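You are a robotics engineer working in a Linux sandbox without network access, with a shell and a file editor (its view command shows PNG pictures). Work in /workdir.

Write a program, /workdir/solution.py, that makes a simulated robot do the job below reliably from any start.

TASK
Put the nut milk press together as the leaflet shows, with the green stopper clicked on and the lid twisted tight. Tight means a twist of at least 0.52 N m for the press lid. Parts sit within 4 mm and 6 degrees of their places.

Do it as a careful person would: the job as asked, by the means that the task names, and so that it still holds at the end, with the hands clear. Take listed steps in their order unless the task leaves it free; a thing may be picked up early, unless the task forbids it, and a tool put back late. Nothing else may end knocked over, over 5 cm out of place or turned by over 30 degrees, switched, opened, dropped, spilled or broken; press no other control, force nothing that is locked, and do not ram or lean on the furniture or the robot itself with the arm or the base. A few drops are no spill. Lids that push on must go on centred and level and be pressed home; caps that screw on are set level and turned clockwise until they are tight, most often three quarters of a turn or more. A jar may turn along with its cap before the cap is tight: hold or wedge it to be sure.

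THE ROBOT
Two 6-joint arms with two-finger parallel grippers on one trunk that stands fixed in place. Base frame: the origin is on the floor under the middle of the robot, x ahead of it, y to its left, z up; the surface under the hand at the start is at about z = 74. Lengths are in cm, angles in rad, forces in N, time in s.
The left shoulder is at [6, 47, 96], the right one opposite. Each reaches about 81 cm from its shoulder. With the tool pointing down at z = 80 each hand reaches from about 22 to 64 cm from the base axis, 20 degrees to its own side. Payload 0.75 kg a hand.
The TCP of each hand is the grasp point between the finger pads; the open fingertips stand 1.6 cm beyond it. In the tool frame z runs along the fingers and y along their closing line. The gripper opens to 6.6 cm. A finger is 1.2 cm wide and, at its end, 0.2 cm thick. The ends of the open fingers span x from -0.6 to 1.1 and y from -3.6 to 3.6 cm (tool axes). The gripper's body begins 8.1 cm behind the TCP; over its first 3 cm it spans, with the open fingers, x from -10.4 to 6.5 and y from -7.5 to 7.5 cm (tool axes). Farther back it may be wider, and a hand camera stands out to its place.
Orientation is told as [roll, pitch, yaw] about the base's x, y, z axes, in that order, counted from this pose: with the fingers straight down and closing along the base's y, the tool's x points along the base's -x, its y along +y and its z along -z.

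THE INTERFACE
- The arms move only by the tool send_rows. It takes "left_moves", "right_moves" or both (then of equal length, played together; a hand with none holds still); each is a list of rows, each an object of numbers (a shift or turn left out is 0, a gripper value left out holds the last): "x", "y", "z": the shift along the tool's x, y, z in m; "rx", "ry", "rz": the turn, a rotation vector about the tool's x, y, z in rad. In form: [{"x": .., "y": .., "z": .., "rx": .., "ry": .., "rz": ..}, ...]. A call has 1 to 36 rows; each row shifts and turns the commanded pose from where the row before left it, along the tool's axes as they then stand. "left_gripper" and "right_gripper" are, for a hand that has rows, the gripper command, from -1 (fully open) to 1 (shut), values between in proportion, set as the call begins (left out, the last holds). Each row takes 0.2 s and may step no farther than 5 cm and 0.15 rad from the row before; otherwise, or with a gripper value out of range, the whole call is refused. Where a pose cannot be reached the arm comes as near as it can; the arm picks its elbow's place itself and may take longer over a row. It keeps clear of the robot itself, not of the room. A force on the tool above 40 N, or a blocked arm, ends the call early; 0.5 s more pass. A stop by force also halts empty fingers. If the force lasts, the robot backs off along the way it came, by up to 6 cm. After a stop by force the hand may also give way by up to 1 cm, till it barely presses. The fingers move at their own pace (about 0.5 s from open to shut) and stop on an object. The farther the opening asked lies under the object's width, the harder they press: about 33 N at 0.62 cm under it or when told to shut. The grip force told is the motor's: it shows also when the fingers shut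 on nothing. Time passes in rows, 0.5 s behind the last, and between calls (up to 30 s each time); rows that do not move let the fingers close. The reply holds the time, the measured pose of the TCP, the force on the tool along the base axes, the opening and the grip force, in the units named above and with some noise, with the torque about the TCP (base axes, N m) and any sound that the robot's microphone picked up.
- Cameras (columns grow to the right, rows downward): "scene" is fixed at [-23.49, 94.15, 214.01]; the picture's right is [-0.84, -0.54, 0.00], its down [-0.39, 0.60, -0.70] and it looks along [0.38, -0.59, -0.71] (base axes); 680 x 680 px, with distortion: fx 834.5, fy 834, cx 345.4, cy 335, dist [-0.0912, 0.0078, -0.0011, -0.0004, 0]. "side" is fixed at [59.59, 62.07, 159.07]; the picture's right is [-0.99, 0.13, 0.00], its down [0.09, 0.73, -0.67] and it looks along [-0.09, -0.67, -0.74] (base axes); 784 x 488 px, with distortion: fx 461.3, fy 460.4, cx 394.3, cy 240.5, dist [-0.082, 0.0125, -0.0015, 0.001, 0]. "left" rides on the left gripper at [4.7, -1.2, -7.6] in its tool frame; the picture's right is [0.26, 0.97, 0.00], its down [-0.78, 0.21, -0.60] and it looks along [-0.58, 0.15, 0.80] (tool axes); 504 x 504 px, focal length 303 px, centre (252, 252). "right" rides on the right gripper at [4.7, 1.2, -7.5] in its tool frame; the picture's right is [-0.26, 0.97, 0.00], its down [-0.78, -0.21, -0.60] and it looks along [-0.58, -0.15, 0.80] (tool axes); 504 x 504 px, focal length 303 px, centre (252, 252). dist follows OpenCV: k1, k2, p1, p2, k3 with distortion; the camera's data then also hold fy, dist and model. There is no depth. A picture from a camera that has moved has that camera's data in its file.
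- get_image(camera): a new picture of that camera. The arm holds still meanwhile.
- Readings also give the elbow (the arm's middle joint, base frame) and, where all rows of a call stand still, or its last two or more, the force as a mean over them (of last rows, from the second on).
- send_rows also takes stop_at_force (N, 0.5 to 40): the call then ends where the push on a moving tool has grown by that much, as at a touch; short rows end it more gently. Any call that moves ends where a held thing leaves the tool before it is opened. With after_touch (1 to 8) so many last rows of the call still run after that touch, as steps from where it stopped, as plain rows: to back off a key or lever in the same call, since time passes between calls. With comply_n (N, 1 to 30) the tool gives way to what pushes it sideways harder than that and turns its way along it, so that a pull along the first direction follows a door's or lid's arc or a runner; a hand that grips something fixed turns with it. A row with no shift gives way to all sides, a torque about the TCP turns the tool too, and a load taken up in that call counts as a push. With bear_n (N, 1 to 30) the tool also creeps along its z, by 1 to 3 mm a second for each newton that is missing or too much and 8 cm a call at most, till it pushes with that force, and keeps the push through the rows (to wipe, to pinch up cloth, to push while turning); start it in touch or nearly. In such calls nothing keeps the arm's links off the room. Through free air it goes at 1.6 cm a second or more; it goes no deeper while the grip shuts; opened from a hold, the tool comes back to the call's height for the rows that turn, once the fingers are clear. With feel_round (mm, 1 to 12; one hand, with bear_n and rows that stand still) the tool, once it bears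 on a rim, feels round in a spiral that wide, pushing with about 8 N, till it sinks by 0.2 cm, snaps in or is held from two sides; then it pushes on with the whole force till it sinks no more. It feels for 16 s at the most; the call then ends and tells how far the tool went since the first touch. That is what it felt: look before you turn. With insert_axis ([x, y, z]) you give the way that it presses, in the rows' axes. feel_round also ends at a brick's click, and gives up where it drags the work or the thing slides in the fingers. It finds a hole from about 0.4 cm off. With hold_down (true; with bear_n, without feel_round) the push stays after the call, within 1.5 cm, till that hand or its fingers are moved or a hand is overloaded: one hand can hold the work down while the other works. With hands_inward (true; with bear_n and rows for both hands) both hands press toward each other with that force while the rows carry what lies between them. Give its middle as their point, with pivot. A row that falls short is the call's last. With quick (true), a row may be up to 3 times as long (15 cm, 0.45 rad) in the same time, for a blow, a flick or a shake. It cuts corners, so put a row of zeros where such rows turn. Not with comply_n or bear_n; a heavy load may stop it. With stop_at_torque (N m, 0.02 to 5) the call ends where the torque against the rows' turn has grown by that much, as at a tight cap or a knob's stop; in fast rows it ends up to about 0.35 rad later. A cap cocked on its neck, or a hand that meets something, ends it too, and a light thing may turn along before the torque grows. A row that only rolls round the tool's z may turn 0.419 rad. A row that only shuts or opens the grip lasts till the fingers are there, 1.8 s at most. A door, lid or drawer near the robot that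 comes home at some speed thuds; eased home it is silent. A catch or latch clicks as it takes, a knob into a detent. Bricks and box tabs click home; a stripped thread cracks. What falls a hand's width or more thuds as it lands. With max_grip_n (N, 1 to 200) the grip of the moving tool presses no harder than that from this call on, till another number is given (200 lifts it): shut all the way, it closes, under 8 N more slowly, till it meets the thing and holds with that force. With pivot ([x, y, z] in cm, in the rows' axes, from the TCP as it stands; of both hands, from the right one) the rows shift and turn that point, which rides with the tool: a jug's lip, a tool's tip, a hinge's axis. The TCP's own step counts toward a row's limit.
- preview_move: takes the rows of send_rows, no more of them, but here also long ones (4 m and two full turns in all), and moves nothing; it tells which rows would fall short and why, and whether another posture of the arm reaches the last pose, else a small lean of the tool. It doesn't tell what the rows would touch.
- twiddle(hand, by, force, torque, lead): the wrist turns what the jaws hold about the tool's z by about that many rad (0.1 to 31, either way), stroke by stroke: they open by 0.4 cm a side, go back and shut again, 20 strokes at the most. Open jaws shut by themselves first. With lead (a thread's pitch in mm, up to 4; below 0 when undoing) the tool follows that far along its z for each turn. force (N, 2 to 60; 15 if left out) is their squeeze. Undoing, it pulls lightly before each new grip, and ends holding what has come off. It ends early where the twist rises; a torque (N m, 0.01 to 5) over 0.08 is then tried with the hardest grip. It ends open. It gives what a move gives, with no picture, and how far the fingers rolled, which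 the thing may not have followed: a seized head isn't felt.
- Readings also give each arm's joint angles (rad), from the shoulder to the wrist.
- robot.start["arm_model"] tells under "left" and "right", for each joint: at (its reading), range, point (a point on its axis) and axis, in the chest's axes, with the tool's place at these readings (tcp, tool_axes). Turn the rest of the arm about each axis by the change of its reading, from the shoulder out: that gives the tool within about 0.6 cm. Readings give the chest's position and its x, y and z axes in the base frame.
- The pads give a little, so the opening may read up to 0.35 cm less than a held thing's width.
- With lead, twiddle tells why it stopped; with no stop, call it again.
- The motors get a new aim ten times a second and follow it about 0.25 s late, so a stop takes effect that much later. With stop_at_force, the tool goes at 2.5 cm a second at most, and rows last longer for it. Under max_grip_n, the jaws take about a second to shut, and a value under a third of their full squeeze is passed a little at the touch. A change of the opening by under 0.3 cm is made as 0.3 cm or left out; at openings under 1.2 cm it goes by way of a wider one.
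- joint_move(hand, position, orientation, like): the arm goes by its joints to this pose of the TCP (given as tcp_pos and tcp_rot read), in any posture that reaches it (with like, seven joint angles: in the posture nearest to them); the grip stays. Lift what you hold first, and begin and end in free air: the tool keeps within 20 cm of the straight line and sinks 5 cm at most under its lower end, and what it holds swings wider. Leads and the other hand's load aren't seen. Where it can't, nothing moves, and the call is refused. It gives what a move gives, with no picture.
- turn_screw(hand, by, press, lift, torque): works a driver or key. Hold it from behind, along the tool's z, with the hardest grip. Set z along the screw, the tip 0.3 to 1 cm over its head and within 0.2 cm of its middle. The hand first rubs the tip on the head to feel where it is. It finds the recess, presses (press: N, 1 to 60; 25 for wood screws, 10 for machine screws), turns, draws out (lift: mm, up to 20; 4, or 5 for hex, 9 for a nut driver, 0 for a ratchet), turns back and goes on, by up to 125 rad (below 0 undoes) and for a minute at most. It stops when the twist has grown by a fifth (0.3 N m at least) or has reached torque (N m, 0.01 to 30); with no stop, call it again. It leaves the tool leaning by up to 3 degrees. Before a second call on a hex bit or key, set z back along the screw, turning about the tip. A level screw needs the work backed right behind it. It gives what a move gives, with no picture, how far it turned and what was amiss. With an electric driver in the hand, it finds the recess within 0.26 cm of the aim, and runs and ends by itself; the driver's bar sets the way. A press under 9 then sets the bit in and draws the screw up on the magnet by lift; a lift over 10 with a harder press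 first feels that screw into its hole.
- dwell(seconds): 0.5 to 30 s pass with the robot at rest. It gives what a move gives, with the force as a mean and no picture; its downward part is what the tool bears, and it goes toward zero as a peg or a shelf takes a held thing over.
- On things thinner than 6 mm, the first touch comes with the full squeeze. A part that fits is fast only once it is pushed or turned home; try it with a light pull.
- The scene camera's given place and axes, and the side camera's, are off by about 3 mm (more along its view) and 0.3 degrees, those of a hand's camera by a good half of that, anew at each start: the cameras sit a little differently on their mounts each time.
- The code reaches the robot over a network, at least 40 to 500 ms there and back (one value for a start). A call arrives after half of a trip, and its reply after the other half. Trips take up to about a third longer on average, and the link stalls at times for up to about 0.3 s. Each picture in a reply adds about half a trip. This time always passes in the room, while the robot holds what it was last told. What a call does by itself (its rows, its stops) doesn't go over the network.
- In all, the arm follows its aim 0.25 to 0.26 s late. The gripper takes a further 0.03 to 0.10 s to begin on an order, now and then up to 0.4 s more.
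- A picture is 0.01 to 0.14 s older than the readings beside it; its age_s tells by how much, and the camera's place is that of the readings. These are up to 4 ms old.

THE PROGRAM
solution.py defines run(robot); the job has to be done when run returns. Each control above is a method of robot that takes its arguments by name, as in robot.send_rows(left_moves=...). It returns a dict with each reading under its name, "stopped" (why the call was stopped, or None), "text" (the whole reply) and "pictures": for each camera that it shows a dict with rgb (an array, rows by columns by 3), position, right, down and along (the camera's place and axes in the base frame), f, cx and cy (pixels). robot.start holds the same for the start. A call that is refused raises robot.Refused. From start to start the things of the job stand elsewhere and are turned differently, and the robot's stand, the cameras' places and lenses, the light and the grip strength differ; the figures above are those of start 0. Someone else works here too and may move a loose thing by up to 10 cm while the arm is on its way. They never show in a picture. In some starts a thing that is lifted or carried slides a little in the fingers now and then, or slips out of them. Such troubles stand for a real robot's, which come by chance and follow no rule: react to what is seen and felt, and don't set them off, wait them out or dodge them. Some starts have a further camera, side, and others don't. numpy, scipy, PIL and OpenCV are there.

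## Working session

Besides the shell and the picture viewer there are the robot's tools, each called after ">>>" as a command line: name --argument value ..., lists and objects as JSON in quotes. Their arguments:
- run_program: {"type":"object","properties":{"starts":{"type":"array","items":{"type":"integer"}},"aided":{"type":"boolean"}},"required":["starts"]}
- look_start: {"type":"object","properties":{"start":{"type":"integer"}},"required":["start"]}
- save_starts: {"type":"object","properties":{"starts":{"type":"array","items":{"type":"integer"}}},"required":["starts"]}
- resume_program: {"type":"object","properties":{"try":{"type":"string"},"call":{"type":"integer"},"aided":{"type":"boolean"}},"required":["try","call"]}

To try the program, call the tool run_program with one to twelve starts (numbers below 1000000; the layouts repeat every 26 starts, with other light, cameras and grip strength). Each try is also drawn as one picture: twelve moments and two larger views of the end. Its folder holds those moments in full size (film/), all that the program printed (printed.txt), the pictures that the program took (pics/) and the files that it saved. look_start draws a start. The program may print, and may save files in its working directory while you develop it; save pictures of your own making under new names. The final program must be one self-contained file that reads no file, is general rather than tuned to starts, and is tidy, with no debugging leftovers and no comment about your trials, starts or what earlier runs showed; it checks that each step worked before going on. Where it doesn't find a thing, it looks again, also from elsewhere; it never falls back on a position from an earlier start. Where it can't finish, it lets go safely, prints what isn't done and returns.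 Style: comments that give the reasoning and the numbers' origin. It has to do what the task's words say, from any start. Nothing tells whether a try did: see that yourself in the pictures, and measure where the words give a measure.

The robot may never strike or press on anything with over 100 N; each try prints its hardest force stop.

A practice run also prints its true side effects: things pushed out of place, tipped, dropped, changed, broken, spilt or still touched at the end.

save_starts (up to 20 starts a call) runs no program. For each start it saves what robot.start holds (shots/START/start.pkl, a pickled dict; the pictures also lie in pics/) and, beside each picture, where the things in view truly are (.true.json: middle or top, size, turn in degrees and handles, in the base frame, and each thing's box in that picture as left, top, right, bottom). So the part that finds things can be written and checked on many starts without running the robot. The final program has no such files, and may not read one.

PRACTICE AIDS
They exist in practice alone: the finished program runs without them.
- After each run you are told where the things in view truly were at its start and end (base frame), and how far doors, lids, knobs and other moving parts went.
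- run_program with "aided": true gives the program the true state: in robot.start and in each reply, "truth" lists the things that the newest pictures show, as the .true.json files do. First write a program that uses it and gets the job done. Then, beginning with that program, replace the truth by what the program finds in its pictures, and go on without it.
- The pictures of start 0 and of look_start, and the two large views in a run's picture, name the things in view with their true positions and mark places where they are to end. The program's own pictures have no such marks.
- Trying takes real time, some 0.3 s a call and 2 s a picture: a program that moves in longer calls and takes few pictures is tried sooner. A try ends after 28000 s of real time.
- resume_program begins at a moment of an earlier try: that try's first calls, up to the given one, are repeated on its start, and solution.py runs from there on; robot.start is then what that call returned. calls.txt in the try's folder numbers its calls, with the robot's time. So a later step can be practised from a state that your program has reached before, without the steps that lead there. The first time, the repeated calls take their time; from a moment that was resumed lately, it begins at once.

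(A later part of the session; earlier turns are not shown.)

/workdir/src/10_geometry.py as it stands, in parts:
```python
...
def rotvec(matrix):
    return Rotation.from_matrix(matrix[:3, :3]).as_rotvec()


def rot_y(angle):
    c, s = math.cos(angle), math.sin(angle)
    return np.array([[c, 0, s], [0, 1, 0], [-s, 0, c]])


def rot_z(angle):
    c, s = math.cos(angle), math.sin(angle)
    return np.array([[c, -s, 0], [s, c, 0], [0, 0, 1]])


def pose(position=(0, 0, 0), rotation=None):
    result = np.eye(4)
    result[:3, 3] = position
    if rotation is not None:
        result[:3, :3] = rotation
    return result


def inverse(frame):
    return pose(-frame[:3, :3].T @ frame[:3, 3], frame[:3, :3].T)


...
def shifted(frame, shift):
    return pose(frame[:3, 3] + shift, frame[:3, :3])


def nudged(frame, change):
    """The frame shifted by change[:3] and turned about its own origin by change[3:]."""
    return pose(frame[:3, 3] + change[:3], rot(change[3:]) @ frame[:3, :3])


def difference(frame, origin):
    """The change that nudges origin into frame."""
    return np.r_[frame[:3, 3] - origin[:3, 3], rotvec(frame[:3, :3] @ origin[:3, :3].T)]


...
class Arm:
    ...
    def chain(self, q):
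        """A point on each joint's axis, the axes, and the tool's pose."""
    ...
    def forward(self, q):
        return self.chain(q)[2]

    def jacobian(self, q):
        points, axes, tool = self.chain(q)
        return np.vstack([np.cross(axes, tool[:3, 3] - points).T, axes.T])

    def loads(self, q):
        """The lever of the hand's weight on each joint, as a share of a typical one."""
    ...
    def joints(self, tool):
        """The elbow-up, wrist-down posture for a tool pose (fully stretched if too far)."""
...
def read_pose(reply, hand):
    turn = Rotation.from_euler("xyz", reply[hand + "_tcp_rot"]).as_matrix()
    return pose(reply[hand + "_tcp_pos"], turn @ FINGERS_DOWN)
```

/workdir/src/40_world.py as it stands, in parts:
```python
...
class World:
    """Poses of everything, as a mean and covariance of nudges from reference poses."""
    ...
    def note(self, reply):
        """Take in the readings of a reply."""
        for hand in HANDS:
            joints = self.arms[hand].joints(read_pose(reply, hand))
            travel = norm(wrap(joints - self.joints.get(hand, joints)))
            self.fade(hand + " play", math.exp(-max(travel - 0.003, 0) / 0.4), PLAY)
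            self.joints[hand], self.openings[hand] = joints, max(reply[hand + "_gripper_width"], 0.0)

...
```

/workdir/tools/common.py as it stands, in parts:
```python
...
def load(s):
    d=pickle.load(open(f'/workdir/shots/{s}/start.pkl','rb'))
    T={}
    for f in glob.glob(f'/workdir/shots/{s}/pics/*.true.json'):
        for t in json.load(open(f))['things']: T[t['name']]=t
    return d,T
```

```bash
cd /workdir && cat src/50_search.py tools/off.py tools/common.py tools/build.sh /tmp/t9.py tools/explib.py
```

```text
# ---------------------------------------------------------------------------
# Finding things whose place is not known
# ---------------------------------------------------------------------------

TABLE_AREA = np.array([[22.0, -75.0], [80.0, 75.0]])     # as far as the hands reach
MAP_CELL = 0.5


def grid(low, high, step):
    return np.stack(np.meshgrid(*(np.arange(a, b + 1e-6, step) for a, b in zip(low, high)),
                                indexing="ij"), axis=-1)


def floor_height(world, spots):
    """Height of what a thing stands on at these spots: a tray's floor or the table."""
    spots = np.asarray(spots, float)
    height = np.full(spots.shape[:-1], TABLE_Z)
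    for name in world.anchors.keys() & FIXTURES[1:]:
        frame = world.frame(name)
        inside = np.all(abs((spots - frame[:2, 3]) @ frame[:2, :2]) < TRAY[0].bounds()[1, :2], axis=-1)
        height = np.where(inside, frame[2, 3] + TRAY_FLOOR, height)
    return height


def standing(spots, heights, yaws):
    """Upright poses for every combination of spot and yaw."""
    frames = np.tile(np.eye(4), (len(spots), len(yaws), 1, 1))
    frames[..., :3, :3] = [rot_z(yaw) for yaw in yaws]
    frames[..., :3, 3] = np.c_[spots, np.broadcast_to(heights, len(spots))][:, None]
    return frames.reshape(-1, 4, 4)


def tones_from_above(world, view, height):
    """The picture's tones laid onto a level plane, less their median; 0 where unseen."""
    spots = grid(*TABLE_AREA, MAP_CELL)
    points = apply(inverse(world.camera(view)), np.dstack([spots, np.full(spots.shape[:2], height)]))
    seen, laid = view.shows(points), view.sample(view.tones, view.pixels(points))
    return spots, (laid - (np.median(laid[seen], axis=0) if seen.any() else 0)) * seen[..., None]


def rough_scores(world, views, name, frames, blur_cm, shapes=None):
    """How well the thing's edges match at each of many poses that lie close together."""
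    body = shapes or SHAPES[name], frames[len(frames) // 2]
    bodies = [other for key, other in world.bodies().items() if key != name] + [body]
    matched, total = np.zeros(len(frames)), np.zeros(len(frames))
    for view in views:
        camera = world.camera(view)
        outline = Outline(view, camera, body, bodies, 3.0 if name == "stopper" else 6.0)
        if len(outline) >= 5:
            blur = np.clip(blur_cm * view.focal[0] / norm(outline.to_camera[:3, 3]), 1.0, 5.0)
            scores = outline.rough_scores(inverse(camera) @ frames, blur, 48)
            matched, total = matched + scores[0], total + scores[1]
    return matched / (total + 8)


def try_guess(world, views, name, frame, spread):
    """Fit a thing from a guessed pose: the support that it gets, and the belief after it."""
    trial = world.fork()
    trial.put(name, frame, spread)
    trial.fit(views, [name])
    return trial.supports(views, [name]).get(name, 0.0), trial


def guess_base(world, view):
    """The motor is the only large red thing; its plate then gives the turn."""
    spots, laid = tones_from_above(world, view, TABLE_Z + 7)
    redness = cv2.blur(laid[..., 1] / 2 - laid[..., 2] / 1.2, (17, 17))
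    spot = spots[np.unravel_index(redness.argmax(), redness.shape)]
    # The plate looks the same from behind; its lettered front faces the robot.
    frames = standing(grid(spot - 4, spot + 4, 0.5).reshape(-1, 2), TABLE_Z, np.arange(-150, -29, 4) * DEG)
    return frames[rough_scores(world, [view], "base", frames, 0.4).argmax()]


def guess_tray(world, view, name):
    """The blue rectangle on that side of the base."""
    spots, laid = tones_from_above(world, view, TABLE_Z + TRAY_FLOOR)
    blueness = np.clip(-laid[..., 1], 0, 0.25)
    side = (spots[..., 1] > world.frame("base")[1, 3]) == name.startswith("left")
    best = -np.inf, None
    for yaw in np.arange(-180, 0, 2) * DEG:
        beyond = (abs(grid((-22, -22), (22, 22), MAP_CELL) @ rot_z(yaw)[:2, :2])
                  - TRAY[0].bounds()[1, :2]).max(axis=-1)
        stencil = np.select([beyond < 0, beyond < 2], [1.0, -1.0], 0.0)
        score = cv2.filter2D(blueness, -1, stencil, borderType=cv2.BORDER_CONSTANT) * side
        if score.max() > best[0]:
            best = score.max(), (spots[np.unravel_index(score.argmax(), score.shape)], yaw)
    spot, yaw = best[1]
    frames = standing(grid(spot - 3, spot + 3, 0.3).reshape(-1, 2), TABLE_Z, yaw + np.arange(-8, 9) * DEG)
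    return frames[rough_scores(world, [view], name, frames, 0.3).argmax()]


def align_view(world, view):
    """Work out where a camera truly is from the known things that it shows."""
    trial = world.fork()
    names = list(world.anchors)
    trial.fit([view], names, trial.scan([view], names))
    good = [name for name, share in trial.supports([view], names).items() if share > SEEN]
    if good:
        world.fit([view], good, trial.mean, reaches=(4.0, 2.5))
        world.mask(view)


def find_fixtures(world, views):
    """Find the base and the trays, and with them the errors of all cameras."""
    for view in views:
        if world.anchors:
            align_view(world, view)
        for name in FIXTURES:
            if name not in world.anchors and (name == "base" or "base" in world.anchors):
                guess = guess_base(world, view) if name == "base" else guess_tray(world, view, name)
                share, trial = try_guess(world, [view], name, guess, sigmas(3.0, 0.03, 0.05, 5.0))
                if share > SEEN:
                    world.adopt(trial)


def radius_of(name):
    return max(shape.profile[:, 0].max() for shape in SHAPES[name] if isinstance(shape, Lathe))


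def candidates(world, views, name, low, high, count=3):
    """The likeliest upright poses of a part within a rectangle of the table."""
    round_shapes = [shape for shape in SHAPES[name] if isinstance(shape, Lathe) and not shape.centre.any()]
    step, frames, scores = (0.3 if name == "stopper" else 0.5), [], []
    # The outline changes with the place, so it is worked out anew every 12 cm or so.
    cells = np.ceil((high - low) / 12)
    for corner in itertools.product(*map(range, cells.astype(int))):
        start = low + (high - low) * corner / cells
        spots = grid(start, start + (high - low) / cells, step).reshape(-1, 2)
        spots = spots[np.argsort(norm(spots - spots.mean(axis=0), axis=1))]
        spots = np.roll(spots, len(spots) // 2, axis=0)
        frames.append(standing(spots, floor_height(world, spots), [0.0]))
        scores.append(rough_scores(world, views, name, frames[-1], 0.6 * step, round_shapes))
    frames, scores = np.vstack(frames), np.concatenate(scores)
    for other in world.anchors.keys() - {name, *FIXTURES[1:]}:
        if world.anchors[other][0] is None:
            apart = norm(frames[:, :2, 3] - world.frame(other)[:2, 3], axis=1)
            scores[apart < radius_of(name) + radius_of(other) - 2.0] = 0
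    for _ in range(count):
        frame = frames[scores.argmax()]
        scores[norm(frames[:, :2, 3] - frame[:2, 3], axis=1) < 1.5] = 0
        # A round part shows no turn; it is taken to lie square on the nearer tray.
        tray = min(FIXTURES[1:], key=lambda key: norm(world.frame(key)[:3, 3] - frame[:3, 3]))
        turns = {"bowl": np.arange(-180, 181, 4), "cage": np.arange(-90, 91, 3)}.get(name, np.zeros(1))
        nearby = standing(grid(frame[:2, 3] - 0.6, frame[:2, 3] + 0.6, 0.2).reshape(-1, 2), frame[2, 3],
                          yaw_of(world.frame(tray)) + turns * DEG)
        yield nearby[rough_scores(world, views, name, nearby, 0.2).argmax()]


def find_part(world, views, name, areas):
    """The best fit of a part that stands in one of these areas: (support, belief)."""
    spread = sigmas(0.5, 0.03, 0.1, 5.0 if name in ("bowl", "cage") else 0.1)
    return max((try_guess(world, views, name, frame, spread)
                for low, high in areas for frame in candidates(world, views, name, low, high)),
               key=lambda result: result[0])
import sys,glob,pickle,json,time
sys.path.insert(0,'/workdir/tools')
import subprocess; subprocess.run(['/workdir/tools/build.sh','/tmp/sol_%d.py'%__import__('os').getpid()]); _f='/tmp/sol_%d.py'%__import__('os').getpid(); exec(compile(open(_f).read(),_f,'exec')); np.set_printoptions(suppress=True,linewidth=200,precision=2)
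from dims import *
Box=box
NM={'milk cup':'milk cup','pulp cup':'pulp cup','press bowl':'bowl','wiper cage':'cage','cone strainer':'strainer','auger':'auger','pusher':'pusher','spout stopper':'stopper','press lid':'lid','milk press motor base':'base','milk press parts tray':'tray L','milk press fittings tray':'tray R'}
def truthframes(things):
    return {NM[t['name']]:pose([*t['centre'][:2],t['foot_top_z'][0]],rot_z(t['yaw']*DEG)) for t in things if t['name'] in NM}
def mk(M,n): return M['tray' if n.startswith('tray') else n]
def fingermask(v):
    P=[[(0,0),(100,0),(165,275),(150,303),(0,225)],[(504,25),(485,45),(340,325),(342,352),(504,345)]]
    for p in P:
        p=np.array(p)
        if v.name=='right': p=np.c_[503-p[:,0],p[:,1]]
        m=np.zeros((504,504),np.uint8); cv2.fillPoly(m,[503-p],1); m=cv2.dilate(m,np.ones((9,9)))
        v.free[m>0]=0
def jac(v,cam,pw,nrm):
    p0=v.pixels(apply(inverse(cam),pw)); J=[]
    for k in range(6):
        e=np.zeros(6);e[k]=1e-4
        J.append(((v.pixels(apply(inverse(nudged(cam,e)),pw))-p0)*nrm).sum(1)/1e-4)
    return np.array(J).T
def draw(v,outs,sc=2,flip=True):
    im=cv2.resize(v.rgb[...,::-1].copy(),None,fx=sc,fy=sc,interpolation=cv2.INTER_CUBIC)
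    for o in outs:
        if not len(o): continue
        s,q=o.matches(2.5)
        for p,a,b in zip(o.pixels,s,q):
            cv2.circle(im,tuple(np.rint(((p+.5)*sc-.5)*16).astype(int)),int(10*sc**.5),(0,255,0) if b>0.6 and abs(a)<1 else (0,255,255) if b>0.6 else (0,0,255),-1,cv2.LINE_AA,4)
    return im[::-1,::-1] if flip and v.name in HANDS else im
def tile(ims,cols,f):
    h=max(i.shape[0] for i in ims);w=max(i.shape[1] for i in ims)
    W=np.zeros((h*((len(ims)+cols-1)//cols),w*cols,3),np.uint8)
    for k,i in enumerate(ims): W[k//cols*h:k//cols*h+i.shape[0],k%cols*w:k%cols*w+i.shape[1]]=i
    cv2.imwrite(f,W)
def outlines(v,cam,M,F,sp=5):
    B={n:(mk(M,n),f) for n,f in F.items()}
    return {n:o for n,b in B.items() for o in [Outline(v,cam,b,list(B.values()),sp)] if len(o)>3}
def localize(v,cam0,M,F,coarse=True,reaches=(14,10,7,5,3,2.5)):
    cam=cam0
    if coarse:
        O=outlines(v,cam,M,F,12)
        pw=np.vstack([apply(F[n],o.points) for n,o in O.items()]); nr=np.vstack([o.normals for o in O.values()]); c=unit(np.vstack([o.looks.sum(1) for o in O.values()]))
        t=cv2.GaussianBlur(v.tones,(0,0),2.5); gy,gx=np.gradient(t,axis=(0,1)); m=np.sqrt((gx**2+gy**2).sum(2,keepdims=True)+0.01**2); gx/=m; gy/=m
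        piv=apply(cam,[0,1,9]); H=[]
        for a in np.arange(-8,8.1,0.8):
            for b in np.arange(-8,8.1,0.8):
                for r in (-5,-2.5,0,2.5,5):
                    R=rot(cam[:3,:3]@np.radians([a,b,r])); H.append(pose(piv-R@piv,R)@cam)
        px=np.array([v.pixels(apply(inverse(h),pw)) for h in H])
        s=((v.sample(gx,px)*nr[:,:1]+v.sample(gy,px)*nr[:,1:])*c).sum(2); s=(np.maximum(s,0)**3).mean(1)
        cam=H[s.argmax()]
    for reach in reaches:
        O=outlines(v,cam,M,F,7)
        pw=np.vstack([apply(F[n],o.points) for n,o in O.items()]); nr=np.vstack([o.normals for o in O.values()])
        s,q=map(np.concatenate,zip(*[o.matches(reach) for o in O.values()]))
        J=jac(v,cam,pw,nr); d=np.zeros(6); W0=np.diag([1/1.5**2]*3+[1/0.1**2]*3)*10; e0=difference(cam,cam0)
        for it in range(8):
            w=np.clip(q-0.5,0,1)*2/(1+((s-J@d)/(reach/3))**2)**2
            d=np.linalg.solve(J.T@(J*w[:,None])+W0,J.T@(w*s)-W0@e0)
        cam=nudged(cam,d)
    return cam,O,np.mean((q>0.6)&(abs(s)<1.5))
import json,pickle,glob,numpy as np,cv2
def load(s):
    d=pickle.load(open(f'/workdir/shots/{s}/start.pkl','rb'))
    T={}
    for f in glob.glob(f'/workdir/shots/{s}/pics/*.true.json'):
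        for t in json.load(open(f))['things']: T[t['name']]=t
    return d,T
#!/bin/bash
# build.sh out [extra files]
out=$1; shift
python3 - "$out" /workdir/src/[0-9]*.py "$@" <<'P'
import sys
open(sys.argv[1],'w').write('\n\n\n'.join(open(f).read().strip('\n') for f in sys.argv[2:])+'\n')
P
import sys; sys.path.insert(0,'/workdir/tools')
from off import *
from common import load
for s in map(int,sys.argv[1:]):
    st,T=load(s); F=truthframes(T.values()); F['left tray']=F.get('tray L'); F['right tray']=F.get('tray R')
    w=World(st); t=time.time()
    V=[View(n,st['pictures'][n]) for n in ['scene','side','left','right']]
    for v in V: w.mask(v)
    for v in V[2:]: w.fit([v],[],reaches=(22.,12.,6.,3.))
    find_fixtures(w,V); out=[f'{s} t={time.time()-t:.0f}']
    def err(n,f): 
        if F.get(n) is None: return '-'
        d=difference(f,F[n]); return '%.2f,%.2f,%.0f'%(d[0],d[1],d[5]/DEG)
    out+=[f'{n} {err(n,w.frame(n))}' for n in w.anchors]; out.append(str({v.name:[round(float(x),2) for x in w.supports([v],list(w.anchors)).values()] for v in V}))
    print(' | '.join(out)); out=[]
    if len(w.anchors)<3: continue
    areas=[(w.frame(n)[:2,3]-[16,14],w.frame(n)[:2,3]+[16,14]) for n in FIXTURES[1:]]
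    for n in ['strainer','cage','milk cup','stopper','pulp cup','pusher','auger','bowl','lid']:
        sh,tr=find_part(w,V,n,areas); out.append(f'{n} {sh:.2f} {err(n,tr.frame(n))}')
        if sh>SEEN: w.adopt(tr)
    print('    ',' | '.join(out),f't={time.time()-t:.0f}',flush=True)
import numpy as np, pickle, os
from scipy.spatial.transform import Rotation as Rot
R0=np.diag([-1.,1,-1])
def rpy(r): return Rot.from_euler('xyz',r).as_matrix()@R0
def ori(yaw=0,pitch=0,roll=0): return rpy(np.radians([roll,pitch,yaw]))
class X:
    def __init__(s,robot):
        s.r=robot; s.last=robot.start; s.log=[]; s.n=0
        s.cmd={h:[np.array(s.last[h+'_tcp_pos'],float),rpy(s.last[h+'_tcp_rot'])] for h in('left','right')}
        s.log.append(('start',None,robot.start))
    def rows(s,h,p,R,step=3,n=None,ang=0.12):
        p0,Ra=s.cmd[h]; p=np.array(p,float)
        rv=Rot.from_matrix(Ra.T@R).as_rotvec()
        n=n or int(max(1,np.ceil(np.linalg.norm(p-p0)/step),np.ceil(np.linalg.norm(rv)/ang)))
        out=[];Rc=Ra
        for i in range(n):
            d=Rc.T@(p-p0)/n/100
            out.append(dict(x=d[0],y=d[1],z=d[2],rx=rv[0]/n,ry=rv[1]/n,rz=rv[2]/n)); Rc=Rc@Rot.from_rotvec(rv/n).as_matrix()
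        s.cmd[h]=[p,R]
        return [{k:float(v) for k,v in r.items()} for r in out]
    def show(s,h,tag=''):
        r=s.last
        e=np.degrees(Rot.from_matrix(rpy(r[h+'_tcp_rot'])@s.cmd[h][1].T).as_rotvec())
        print(tag,h,'t',r['time'],'cmd',s.cmd[h][0].round(2),'err',(np.array(r[h+'_tcp_pos'])-s.cmd[h][0]).round(2),e.round(1),'F',r[h+'_force'],r[h+'_torque'],'w',r[h+'_gripper_width'],r['stopped'],list(r.get('pictures',{})))
    def go(s,h,p,R=None,grip=None,step=3,hold=0,**kw):
        if R is None:R=s.cmd[h][1]
        rows=s.rows(h,p,R,step)+[{}]*hold
        while rows:
            a={h+'_moves':rows[:36]}; rows=rows[36:]
            if grip is not None:a[h+'_gripper']=grip
            s.last=s.r.send_rows(**a,**kw)
        s.log.append(('go',(h,p,R),s.last)); s.show(h)
        return s.last
    def pic(s,c):
        r=s.r.get_image(camera=c); s.log.append(('pic',c,r)); return r
    def save(s): pickle.dump(s.log,open('log.pkl','wb'))
SH={'left':np.array([6,47,96.]),'right':np.array([6,-47,96.])}
SG={'left':-1,'right':1}
LU,LF,LT,A0=30.585,30.0,19.97,0.196
def Rz(a): c,s=np.cos(a),np.sin(a); return np.array([[c,-s,0],[s,c,0],[0,0,1.]])
def Ry(a): c,s=np.cos(a),np.sin(a); return np.array([[c,0,s],[0,1.,0],[-s,0,c]])
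def Rx(a): c,s=np.cos(a),np.sin(a); return np.array([[1.,0,0],[0,c,-s],[0,s,c]])
def fk(h,q):
    g=SG[h]; A=Rz(g*q[0]); e=SH[h]+A@Ry(q[1]+A0)[:,2]*LU; B=A@Ry(q[1]+q[3]); w=e+B[:,2]*LF
    R=B@Rz(g*q[4])@Ry(q[5])@Rz(g*q[6]); return w+R[:,2]*LT,R
def ik(h,p,R):
    g=SG[h]; w=np.array(p)-R[:,2]*LT-SH[h]; d=np.linalg.norm(w)
    if d>60.3: return None
    a=np.arctan2(w[1],w[0]); b=np.arccos((d*d-LU*LU-LF*LF)/(2*LU*LF))
    u=np.arctan2(np.hypot(w[0],w[1]),w[2])-np.arctan2(LF*np.sin(b),LU+LF*np.cos(b))
    M=(Rz(a)@Ry(u+b)).T@R
    q=np.array([g*a,u-A0,0,b+A0,g*np.arctan2(M[1,2],M[0,2]),np.arccos(M[2,2]),g*np.arctan2(M[2,1],-M[2,0])])
    if q[1]>1.2 or q[5]>2.17 or abs(q[6])>3.0 or abs(q[4])>2: return None
    return q
def lean(az,tilt,spin=0): return Rz(np.radians(az))@Ry(-np.radians(tilt))@R0@Rz(np.radians(spin))
def camT(h):
    g=SG[h]; C=np.array([[-0.259*g,0.966,0],[-0.775,-0.208*g,-0.597],[-0.577,-0.155*g,0.802]]).T
    u,_,v=np.linalg.svd(C); return np.array([4.7,1.2*g,-7.55]),u@v
def lookpose(h,target,dist,R,up=0.2):
    t,C=camT(h); d=R@C@np.array([0,-up,1]); d/=np.linalg.norm(d)
    return np.array(target)-d*dist-R@t
def look(x,h,target,dist,R,up=0.2,zmin=88,pic=True):
    p=lookpose(h,target,dist,R,up)
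    q=ik(h,p,R)
    low=min((p+R@np.array(c))[2] for c in [(0,0,1.6),(6.5,7.5,-8.1),(6.5,-7.5,-8.1),(-10.4,4,-8.1),(-10.4,-4,-8.1)])
    if q is None or low<zmin: print('skip',h,target,p.round(1),q,low); return
    if x is None: print('ok',h,p.round(1),q.round(2)); return
    x.go(h,p,R,hold=1)
    if pic: x.pic(h)
```

View /workdir/start0/pics/000_side.png

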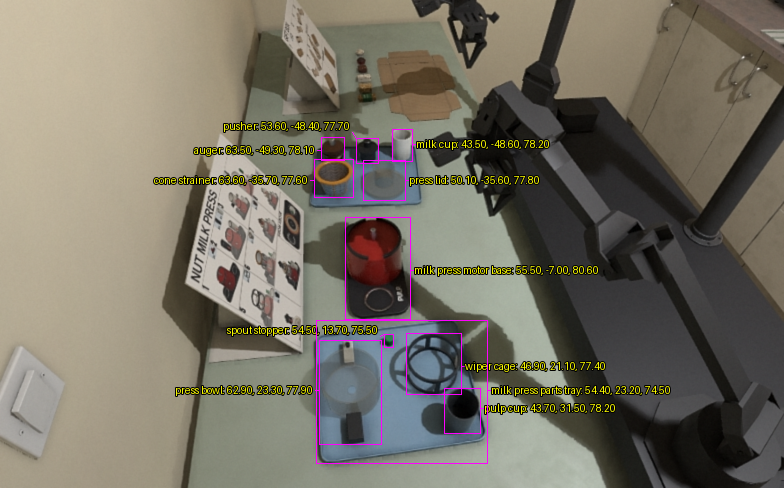

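```bash
cd /workdir && ls runs/004_start9 runs/004_start9/pics | head -80; cat tools/mont.py; cat start0/pics/000_side.true.json 2>/dev/null | head -50; python3 - <<'E'
import sys; sys.path.insert(0,'tools')
from common import *
d,T=load(0)
for k,v in T.items(): print(v)
print(d.keys())
E
```

```text
runs/004_start9:
calls.txt
film
film.png
log.pkl
pics
printed.txt
solution.py

runs/004_start9/pics:
000_left.json
000_left.png
000_right.json
000_right.png
000_scene.json
000_scene.png
000_side.json
000_side.png
004_scene.json
004_scene.png
005_right.json
005_right.png
006_left.json
006_left.png
007_side.json
007_side.png
010_left.json
010_left.png
012_left.json
012_left.png
015_left.json
015_left.png
017_left.json
017_left.png
019_left.json
019_left.png
021_left.json
021_left.png
025_left.json
025_left.png
027_left.json
027_left.png
030_left.json
030_left.png
032_left.json
032_left.png
036_left.json
036_left.png
038_left.json
038_left.png
106_right.json
106_right.png
108_right.json
108_right.png
111_right.json
111_right.png
113_right.json
113_right.png
115_right.json
115_right.png
117_right.json
117_right.png
121_right.json
121_right.png
123_right.json
123_right.png
126_right.json
126_right.png
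128_right.json
128_right.png
130_right.json
130_right.png
134_right.json
134_right.png
136_right.json
136_right.png
import sys,cv2,numpy as np
# usage: mont.py out cols scale files...  (file[:x0,y0,x1,y1]) 
out,cols,sc=sys.argv[1],int(sys.argv[2]),float(sys.argv[3])
ims=[]
for f in sys.argv[4:]:
    crop=None
    if ':' in f: f,c=f.split(':'); crop=list(map(int,c.split(',')))
    im=cv2.imread(f)
    if crop: im=im[crop[1]:crop[3],crop[0]:crop[2]]
    if sc<0: im=im[::-1,::-1]
    im=cv2.resize(im,None,fx=abs(sc),fy=abs(sc),interpolation=cv2.INTER_CUBIC if abs(sc)>1 else cv2.INTER_AREA)
    cv2.putText(im,f.split('/')[-1][:-4],(3,12),0,0.45,(0,255,255),1)
    ims.append(im)
h=max(i.shape[0] for i in ims);w=max(i.shape[1] for i in ims)
W=np.zeros((h*((len(ims)+cols-1)//cols),w*cols,3),np.uint8)
for k,i in enumerate(ims): W[k//cols*h:k//cols*h+i.shape[0],k%cols*w:k%cols*w+i.shape[1]]=i
cv2.imwrite(out,W)
{'name': 'milk cup', 'centre': [43.5, -48.6, 78.2], 'size': [5.8, 5.7, 7.6], 'yaw': -95.0, 'tilt': 0, 'foot_top_z': [74.4, 82.0]}
{'name': 'pulp cup', 'centre': [43.7, 31.5, 78.2], 'size': [5.8, 5.7, 7.6], 'yaw': -89.0, 'tilt': 0, 'foot_top_z': [74.4, 82.0], 'box': [404, 203, 479, 262]}
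{'name': 'press bowl', 'centre': [62.9, 23.3, 77.9], 'size': [20.4, 11.0, 7.0], 'yaw': -89.0, 'tilt': 0, 'foot_top_z': [74.4, 81.4], 'box': [252, 276, 363, 355]}
{'name': 'wiper cage', 'centre': [46.9, 21.1, 77.4], 'size': [10.1, 10.1, 6.0], 'yaw': -89.0, 'tilt': 0, 'foot_top_z': [74.4, 80.4], 'box': [309, 185, 402, 276]}
{'name': 'cone strainer', 'centre': [63.6, -35.7, 77.6], 'size': [10.1, 10.1, 6.4], 'yaw': -95.0, 'tilt': 0, 'foot_top_z': [74.4, 80.8]}
{'name': 'auger', 'centre': [63.5, -49.3, 78.1], 'size': [6.8, 6.8, 7.5], 'yaw': -95.0, 'tilt': 0, 'foot_top_z': [74.4, 81.9]}
{'name': 'pusher', 'centre': [53.6, -48.4, 77.7], 'size': [6.1, 6.1, 6.6], 'yaw': -95.0, 'tilt': 0, 'foot_top_z': [74.4, 81.0]}
{'name': 'spout stopper', 'centre': [54.5, 13.7, 75.5], 'size': [1.8, 1.7, 2.2], 'yaw': -89.0, 'tilt': 0, 'foot_top_z': [74.4, 76.6], 'box': [270, 244, 284, 262]}
{'name': 'press lid', 'centre': [50.1, -35.6, 77.8], 'size': [11.9, 11.9, 6.8], 'yaw': -95.0, 'tilt': 0, 'foot_top_z': [74.4, 81.2]}
{'name': 'milk press motor base', 'centre': [55.5, -7.0, 80.6], 'size': [28.4, 13.2, 13.2], 'yaw': -90.0, 'tilt': 0, 'foot_top_z': [74.0, 87.2], 'box': [0, 144, 240, 311]}
{'name': 'milk press parts tray', 'centre': [54.4, 23.2, 74.5], 'size': [26.0, 30.0, 1.1], 'yaw': -89.0, 'tilt': 0, 'foot_top_z': [74.0, 75.1], 'box': [228, 146, 467, 336]}
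dict_keys(['stopped', 'text', 'time', 'left_tcp_pos', 'left_tcp_rot', 'left_force', 'left_torque', 'left_gripper_width', 'left_gripper_force', 'left_joint angles', 'left_elbow', 'right_tcp_pos', 'right_tcp_rot', 'right_force', 'right_torque', 'right_gripper_width', 'right_gripper_force', 'right_joint angles', 'right_elbow', 'chest position', 'chest axes', 'pictures', 'arm_model'])
```

```bash
cd /workdir && export OMP_NUM_THREADS=1 OPENBLAS_NUM_THREADS=1 && grep -h -i -m3 "preview\|rows would\|reach" runs/00[34]*/printed.txt | cut -c1-400 | head -12; cat /tmp/prog.py | head -50; cat > /tmp/k.py <<'E'
import sys; sys.path.insert(0,'/workdir/tools')
from off import *
rows=[]
for r in ['004_start9','004_start12','004_start3']:
    L=pickle.load(open(f'/workdir/runs/{r}/log.pkl','rb'))
    w=World(L[0][2]); D=[]
    for k,a,rep in L:
        if k=='go':
            h,p,R=a; arm=w.arms[h]; q=arm.joints(read_pose(rep,h)); qc=arm.joints(pose(p,R))
            J=arm.jacobian(q); tau=J[:3].T@np.array(rep[h+'_force'])/100+J[3:].T@np.array(rep[h+'_torque'])
            if abs(q-qc).max()<4*DEG: D.append(np.r_[q-qc,tau,arm.loads(q),q])
    D=np.array(D); print(r,len(D))
    for j in range(6):
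        A=np.c_[D[:,j],D[:,12+j],np.ones(len(D))]
        c=np.linalg.lstsq(A,D[:,6+j],rcond=None)[0]
        print(' joint',j,'K,load,const',c,'res',np.std(A@c-D[:,6+j]).round(3),'tau sd',D[:,6+j].std().round(3),'lag sd',(D[:,j].std()/DEG).round(2))
print(L[2][2]['text'])
E
python3 /tmp/k.py
```

```text
every row is in reach
every row is in reach
every row is in reach
def run(robot):
    x=X(robot); L,Rr='left','right'; x.show=lambda *a:None
    T={t['name']:np.array(t['centre']) for t in robot.start['truth']}
    print(robot.preview_move(left_moves=[{'z':0.01}])['text'])
    for h,y in((L,42),(Rr,-42)):
        r=robot.joint_move(hand=h,position=[33,y,100],orientation=[0,-0.5,0]); x.cmd[h]=[np.array([33,y,100.]),rpy([0,-0.5,0])]; x.last=r; x.log.append(('go',(h,*x.cmd[h]),r))
    print(r['time'],r['right_tcp_pos'],r['left_tcp_pos'])
    for c in robot.start['pictures']:
        r=x.pic(c); T.update({t['name']:np.array(t['centre']) for t in r['truth']})
    b=T['milk press motor base']
    def az(h,p): return np.degrees(np.arctan2(*(p-SH[h])[1::-1]))
    for h in (L,Rr):
        g=SG[h]
        x.go(h,[40,-42*g,104],lean(0,50))
        for gr in (-1,-0.5,0,0.5,0.8,1):
            x.go(h,[40,-42*g,104],grip=gr,hold=3); x.pic(h)
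        x.go(h,[40,-42*g,100],lean(0,20),grip=-1)
        for n in (['press bowl','wiper cage','spout stopper','pulp cup'] if h==L else ['cone strainer','press lid','auger','pusher','milk cup']):
            look(x,h,T[n],24,lean(az(h,T[n]),14),zmin=84)
        x.go(h,[38,b[1]-22*g,97],lean(az(h,b),20))
        look(x,h,b+[0,0,2],27,lean(az(h,b),20),zmin=84)
        look(x,h,b+[0,0,3],22,lean(az(h,b),35),zmin=84)
        a=az(h,b); p=SH[h]+Rz(np.radians(a))@[67,0,-1]
        x.go(h,p,lean(a,40))
        if b[1]<0:
            q=ik(h,p,lean(a,40))
            for s in [1]*8+[-1]*14+[1]*10+[-0.4]*16+[3,-3,6,-6,0,0]:
                q=q+np.radians([0.15,0.25,0,-0.25,0.15,0.15,-0.15])*s
                x.go(h,*fk(h,q)); x.log[-1]=('step',)+x.log[-1][1:]
        x.go(h,[33,-42*g,100],lean(0,30))
    x.save()
004_start9 37
 joint 0 K,load,const [29.65  0.   -0.  ] res 0.224 tau sd 0.238 lag sd 0.16
 joint 1 K,load,const [-1.16  0.36 -0.16] res 0.226 tau sd 0.238 lag sd 0.56
 joint 2 K,load,const [94.1   0.81 -1.68] res 0.409 tau sd 0.898 lag sd 0.47
 joint 3 K,load,const [-1.73  0.    0.01] res 0.077 tau sd 0.078 lag sd 0.31
 joint 4 K,load,const [-44.18   0.84  -0.52] res 0.474 tau sd 0.524 lag sd 0.33
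 joint 5 K,load,const [1.31 0.   0.  ] res 0.032 tau sd 0.033 lag sd 0.32
004_start12 37
 joint 0 K,load,const [-2.24  0.    0.05] res 0.212 tau sd 0.212 lag sd 0.28
 joint 1 K,load,const [-6.15  1.19 -0.5 ] res 0.205 tau sd 0.313 lag sd 0.53
 joint 2 K,load,const [95.1   1.22 -1.59] res 0.552 tau sd 0.921 lag sd 0.43
 joint 3 K,load,const [2.61 0.   0.01] res 0.075 tau sd 0.077 lag sd 0.41
 joint 4 K,load,const [-17.28   0.33  -0.04] res 0.522 tau sd 0.531 lag sd 0.33
 joint 5 K,load,const [-0.05  0.   -0.  ] res 0.029 tau sd 0.029 lag sd 0.52
004_start3 37
 joint 0 K,load,const [-3.91  0.   -0.07] res 0.188 tau sd 0.189 lag sd 0.23
 joint 1 K,load,const [-4.72  0.68 -0.31] res 0.192 tau sd 0.236 lag sd 0.63
 joint 2 K,load,const [79.85  0.53 -1.03] res 0.493 tau sd 0.864 lag sd 0.5
 joint 3 K,load,const [ 3.    0.   -0.02] res 0.05 tau sd 0.054 lag sd 0.36
 joint 4 K,load,const [-30.66   0.44  -0.15] res 0.476 tau sd 0.511 lag sd 0.38
 joint 5 K,load,const [-0.97  0.   -0.  ] res 0.022 tau sd 0.023 lag sd 0.45
time: 4.8
left_tcp_pos: [32.89, 41.98, 99.61]
left_tcp_rot: [0.001, -0.482, -0.004]
left_force: [1.5, -0.8, -0.3]
left_torque: [0.04, 0.04, 0.03]
left_gripper_width: 6.61
left_gripper_force: 0.0
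left_joint angles: [0.276, -0.557, 0.0, 2.372, -0.166, 0.867, 0.351]
left_elbow: [-4.41, 49.91, 124.61]
right_tcp_pos: [32.94, -41.85, 99.61]
right_tcp_rot: [-0.002, -0.48, 0.0]
right_force: [2.5, 1.0, 0.9]
right_torque: [-0.01, 0.11, -0.03]
right_gripper_width: 6.61
right_gripper_force: 0.2
right_joint angles: [0.283, -0.55, 0.0, 2.368, -0.171, 0.869, 0.361]
right_elbow: [-4.19, -50.01, 124.71]
chest position: [-0.0, 0.01, 96.0]
chest axes: [[1.0, 0.0, 0.0], [0.0, 1.0, 0.0], [0.0, 0.0, 1.0]]
```

```bash
cd /workdir && mkdir -p dev && cat > src/60_motion.py <<'E'
# ---------------------------------------------------------------------------
# Moving soft, sticky joints to where they are wanted
# ---------------------------------------------------------------------------


def lag(arm, joints, rising):
    """Reading minus command of each joint, after it last turned up (rising) or down."""
    points, _, tool = arm.chain(joints)
    lever = norm(((points[3] + tool[:3, 3]) / 2 - arm.shoulder)[:2])
    return DEG * np.where(rising, [-0.12, 0.0161 * lever - 0.49, 0.0, -0.1, -0.2, -0.1],
                          [0.12, 0.0519 * lever - 0.41, 1.0, 0.1, 0.3, 0.1])


def row_between(origin, target):
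    step = inverse(origin) @ target
    return dict(zip(("x", "y", "z", "rx", "ry", "rz"), map(float, np.r_[step[:3, 3] / 100, rotvec(step)])))


def leaning(heading, lean):
    """Tool axes with the fingers tipped from straight down toward a compass heading."""
    return rot_z(heading) @ rot_y(-lean) @ FINGERS_DOWN
E
cat > dev/exp1.py <<'E'
import pickle
def run(robot):
    np.set_printoptions(suppress=True,linewidth=200,precision=2)
    w=World(robot.start); log=[]; rnd=np.random.default_rng(1)
    h='right'; arm=w.arms[h]; S={}
    def jm(T):
        r=robot.joint_move(hand=h,position=list(map(float,T[:3,3])),orientation=list(map(float,Rotation.from_matrix(T[:3,:3]@FINGERS_DOWN).as_euler('xyz'))))
        S['c']=T; S['r']=r; w.note(r); log.append(('jm',T,r))
    def send(tag,Ts,**kw):
        rows=[]
        for T in Ts: rows.append(row_between(S['c'],T)); S['c']=T
        r=robot.send_rows(right_moves=rows,**kw); S['r']=r; w.note(r); log.append((tag,S['c'],r)); return r
    def line(T,n): 
        d=difference(T,S['c']); return [nudged(S['c'],d*(i+1)/n) for i in range(n)]
    try: print(open('/workdir/tools/build.sh').read()[:12])
    except Exception as e: print(e)
    T0=pose([55.5,-7,100],leaning(0.7,35*DEG)); jm(T0)
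    trim=np.zeros((2,6))
    for k in range(8):
        T=nudged(T0,rnd.uniform(-1,1,6)*[.5,.5,.5,.02,.02,.02]); qd=arm.joints(T); out=[]
        for it in range(4):
            q0=w.joints[h]; qc=arm.joints(S['c']); up=qd>q0; need=abs(qd-q0)>np.array([.02,.02,.04,.1,.08,.1])*DEG
            qn=np.where(need,qd-lag(arm,qd,up)-trim[up*1,range(6)],qc)
            send('settle',line(arm.forward(qn),2)); q=w.joints[h]
            trim[up*1,range(6)]+=need*(q-qd)*0.7
            d=difference(read_pose(S['r'],h),T); out.append('%.2f/%.1f'%(norm(d[:3]),norm(d[3:])/DEG)); log[-1]+=(qd,)
        print(out)
    for k in range(3):
        r=robot.dwell(seconds=3); log.append(('dwell',S['c'],r))
    T1=pose([38,0,82],leaning(0.95,20*DEG))
    send('go',line(shifted(T1,[0,0,15]),8),right_gripper=1); send('go',line(T1,8))
    for k in range(12):
        r=send('press',line(shifted(S['c'],[0,0,-1.0]),2)); print('press',r['right_tcp_pos'],r['right_force'],r['stopped'])
        if r['stopped'] or norm(r['right_force'])>22: break
    for d in ([.8,-.6,0],)*2+([-.8,.6,0],)*4+([.8,-.6,0],)*2: send('side',line(shifted(S['c'],d),2))
    send('go',line(T1,6))
    r=send('stop',line(shifted(T1,[0,0,-10]),20),stop_at_force=6); print(r['text'][:500])
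    r=send('after',line(shifted(S['c'],[0,0,6]),6)); print(r['right_tcp_pos'])
    r=send('after',line(shifted(S['c'],[0,0,-4]),6)); print(r['right_tcp_pos'])
    ax=list(map(float,-S['c'][2,:3]))
    r=robot.send_rows(right_moves=[{}]*8,bear_n=15,insert_axis=ax); print(r['text'][:600]); log.append(('bear',S['c'],r))
    r=send('after',line(shifted(S['c'],[0,0,8]),6)); print(r['right_tcp_pos'])
    pickle.dump((robot.start,log),open('log.pkl','wb'))
E
tools/build.sh solution.py dev/exp1.py
```

```text
(no output)
```

>>> run_program --starts '[0]' --aided true

```text
start 0: the program ran to its end; ended at 92 s after 59 calls; force stops 0; side effects: none; picture: runs/005_start0/film.png
truly, at the start (base frame, cm): milk cup middle [43.5, -48.6, 78.2], turned -95.0 degrees; pulp cup middle [43.7, 31.5, 78.2], turned -89.0 degrees; press bowl middle [62.9, 23.3, 77.9], turned -89.0 degrees; wiper cage middle [46.9, 21.1, 77.4], turned -89.0 degrees; cone strainer middle [63.6, -35.7, 77.6], turned -95.0 degrees; auger middle [63.5, -49.3, 78.1], turned -95.0 degrees; pusher middle [53.6, -48.4, 77.7], turned -95.0 degrees; spout stopper middle [54.5, 13.7, 75.5], turned -89.0 degrees; press lid middle [50.1, -35.6, 77.8], turned -95.0 degrees; milk press motor base middle [55.5, -7.0, 80.6], turned -90.0 degrees; milk press parts tray middle [54.4, 23.2, 74.5], turned -89.0 degrees
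truly, at the end (base frame, cm): milk cup middle [43.5, -48.6, 78.2], turned -95.0 degrees; pulp cup middle [43.7, 31.5, 78.2], turned -89.0 degrees; press bowl middle [62.9, 23.3, 77.9], turned -89.0 degrees; wiper cage middle [46.9, 21.1, 77.4], turned -89.0 degrees; cone strainer middle [63.6, -35.7, 77.6], turned -95.0 degrees; auger middle [63.5, -49.3, 78.1], turned -95.0 degrees; pusher middle [53.6, -48.4, 77.7], turned -95.0 degrees; spout stopper middle [54.5, 13.7, 75.5], turned -89.0 degrees; press lid middle [50.1, -35.6, 77.8], turned -95.0 degrees; milk press motor base middle [55.5, -7.0, 80.6], turned -90.0 degrees; milk press parts tray middle [54.4, 23.2, 74.5], turned -89.0 degrees; milk press leaflet middle [82.0, -7.0, 87.3], turned -90.0 degrees; milk press fittings tray middle [54.7, -41.0, 74.5], turned -95.0 degrees
#!/bin/bash

['0.19/0.2', '0.08/0.4', '0.07/0.3', '0.24/0.4']
['0.15/0.0', '0.10/0.2', '0.09/0.1', '0.27/0.5']
['0.22/0.4', '0.06/0.4', '0.33/0.5', '0.22/0.4']
['0.17/0.3', '0.27/0.3', '0.11/0.3', '0.43/0.8']
['0.19/0.2', '0.17/0.4', '0.20/0.3', '0.14/0.2']
['0.15/0.3', '0.44/0.6', '0.34/0.4', '0.10/0.2']
['0.14/0.3', '0.03/0.3', '0.06/0.3', '0.12/0.2']
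['0.14/0.2', '0.05/0.2', '0.05/0.1', '0.06/0.2']
press [45.19, -1.79, 82.17] [-0.6, -0.9, 1.0] None
press [45.25, -1.71, 81.05] [-0.6, -1.7, 0.8] None
press [45.24, -1.76, 80.0] [-2.1, -2.4, 2.0] None
press [45.27, -1.71, 79.01] [-2.4, -2.7, 1.5] None
press [45.35, -1.6, 77.94] [-2.2, -3.3, 1.2] None
press [45.64, -1.29, 77.69] [-9.0, -8.4, 12.6] None
press [46.04, -0.77, 77.75] [-9.9, -9.1, 18.7] None
time: 82.9
left_tcp_pos: [35.19, 1.44, 102.11]
left_tcp_rot: [0.017, 0.012, -0.01]
left_force: [2.5, -3.0, 1.6]
left_torque: [0.06, 0.02, 0.01]
left_gripper_width: 6.59
left_gripper_force: 0.1
left_joint angles: [1.0, 0.857, 0.0, 0.34, 0.002, 1.965, 0.99]
left_elbow: [20.4, 24.59, 111.11]
right_tcp_pos: [45.45, -1.52, 77.64]
right_tcp_rot: [-0.014, -0.428, 0.872]
right_force: [-1.6, -0.5, 2.0]
right_torque: [-0.04, -0.2, -0.06]
right_gripper_width: 0.0
right_gripper_force: 25.4
right_joint angle
[44.98, -2.1, 82.42]
[45.25, -1.74, 80.09]
time: 89.5
left_tcp_pos: [35.17, 1.44, 102.11]
left_tcp_rot: [0.017, 0.012, -0.01]
left_force: [1.6, -3.6, 0.8]
left_mean force: [1.31, -2.09, 0.53]
left_torque: [0.04, 0.05, 0.0]
left_gripper_width: 6.59
left_gripper_force: 0.0
left_joint angles: [1.0, 0.855, 0.0, 0.342, 0.002, 1.965, 0.99]
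left_elbow: [20.29, 24.58, 111.2]
right_tcp_pos: [45.82, -1.09, 77.72]
right_tcp_rot: [-0.007, -0.456, 0.85]
right_force: [-9.3, -8.9, 16.3]
right_mean force: [-5.59, -5.45, 7.93]
right_torque: [-0.47, -1.05, -0.75]
right_gripper_width: 0.0
right_gripper_force: 25.2
right_joint angles: [0.86, 0.848, 0.0, 1
[45.0, -2.01, 82.52]
```

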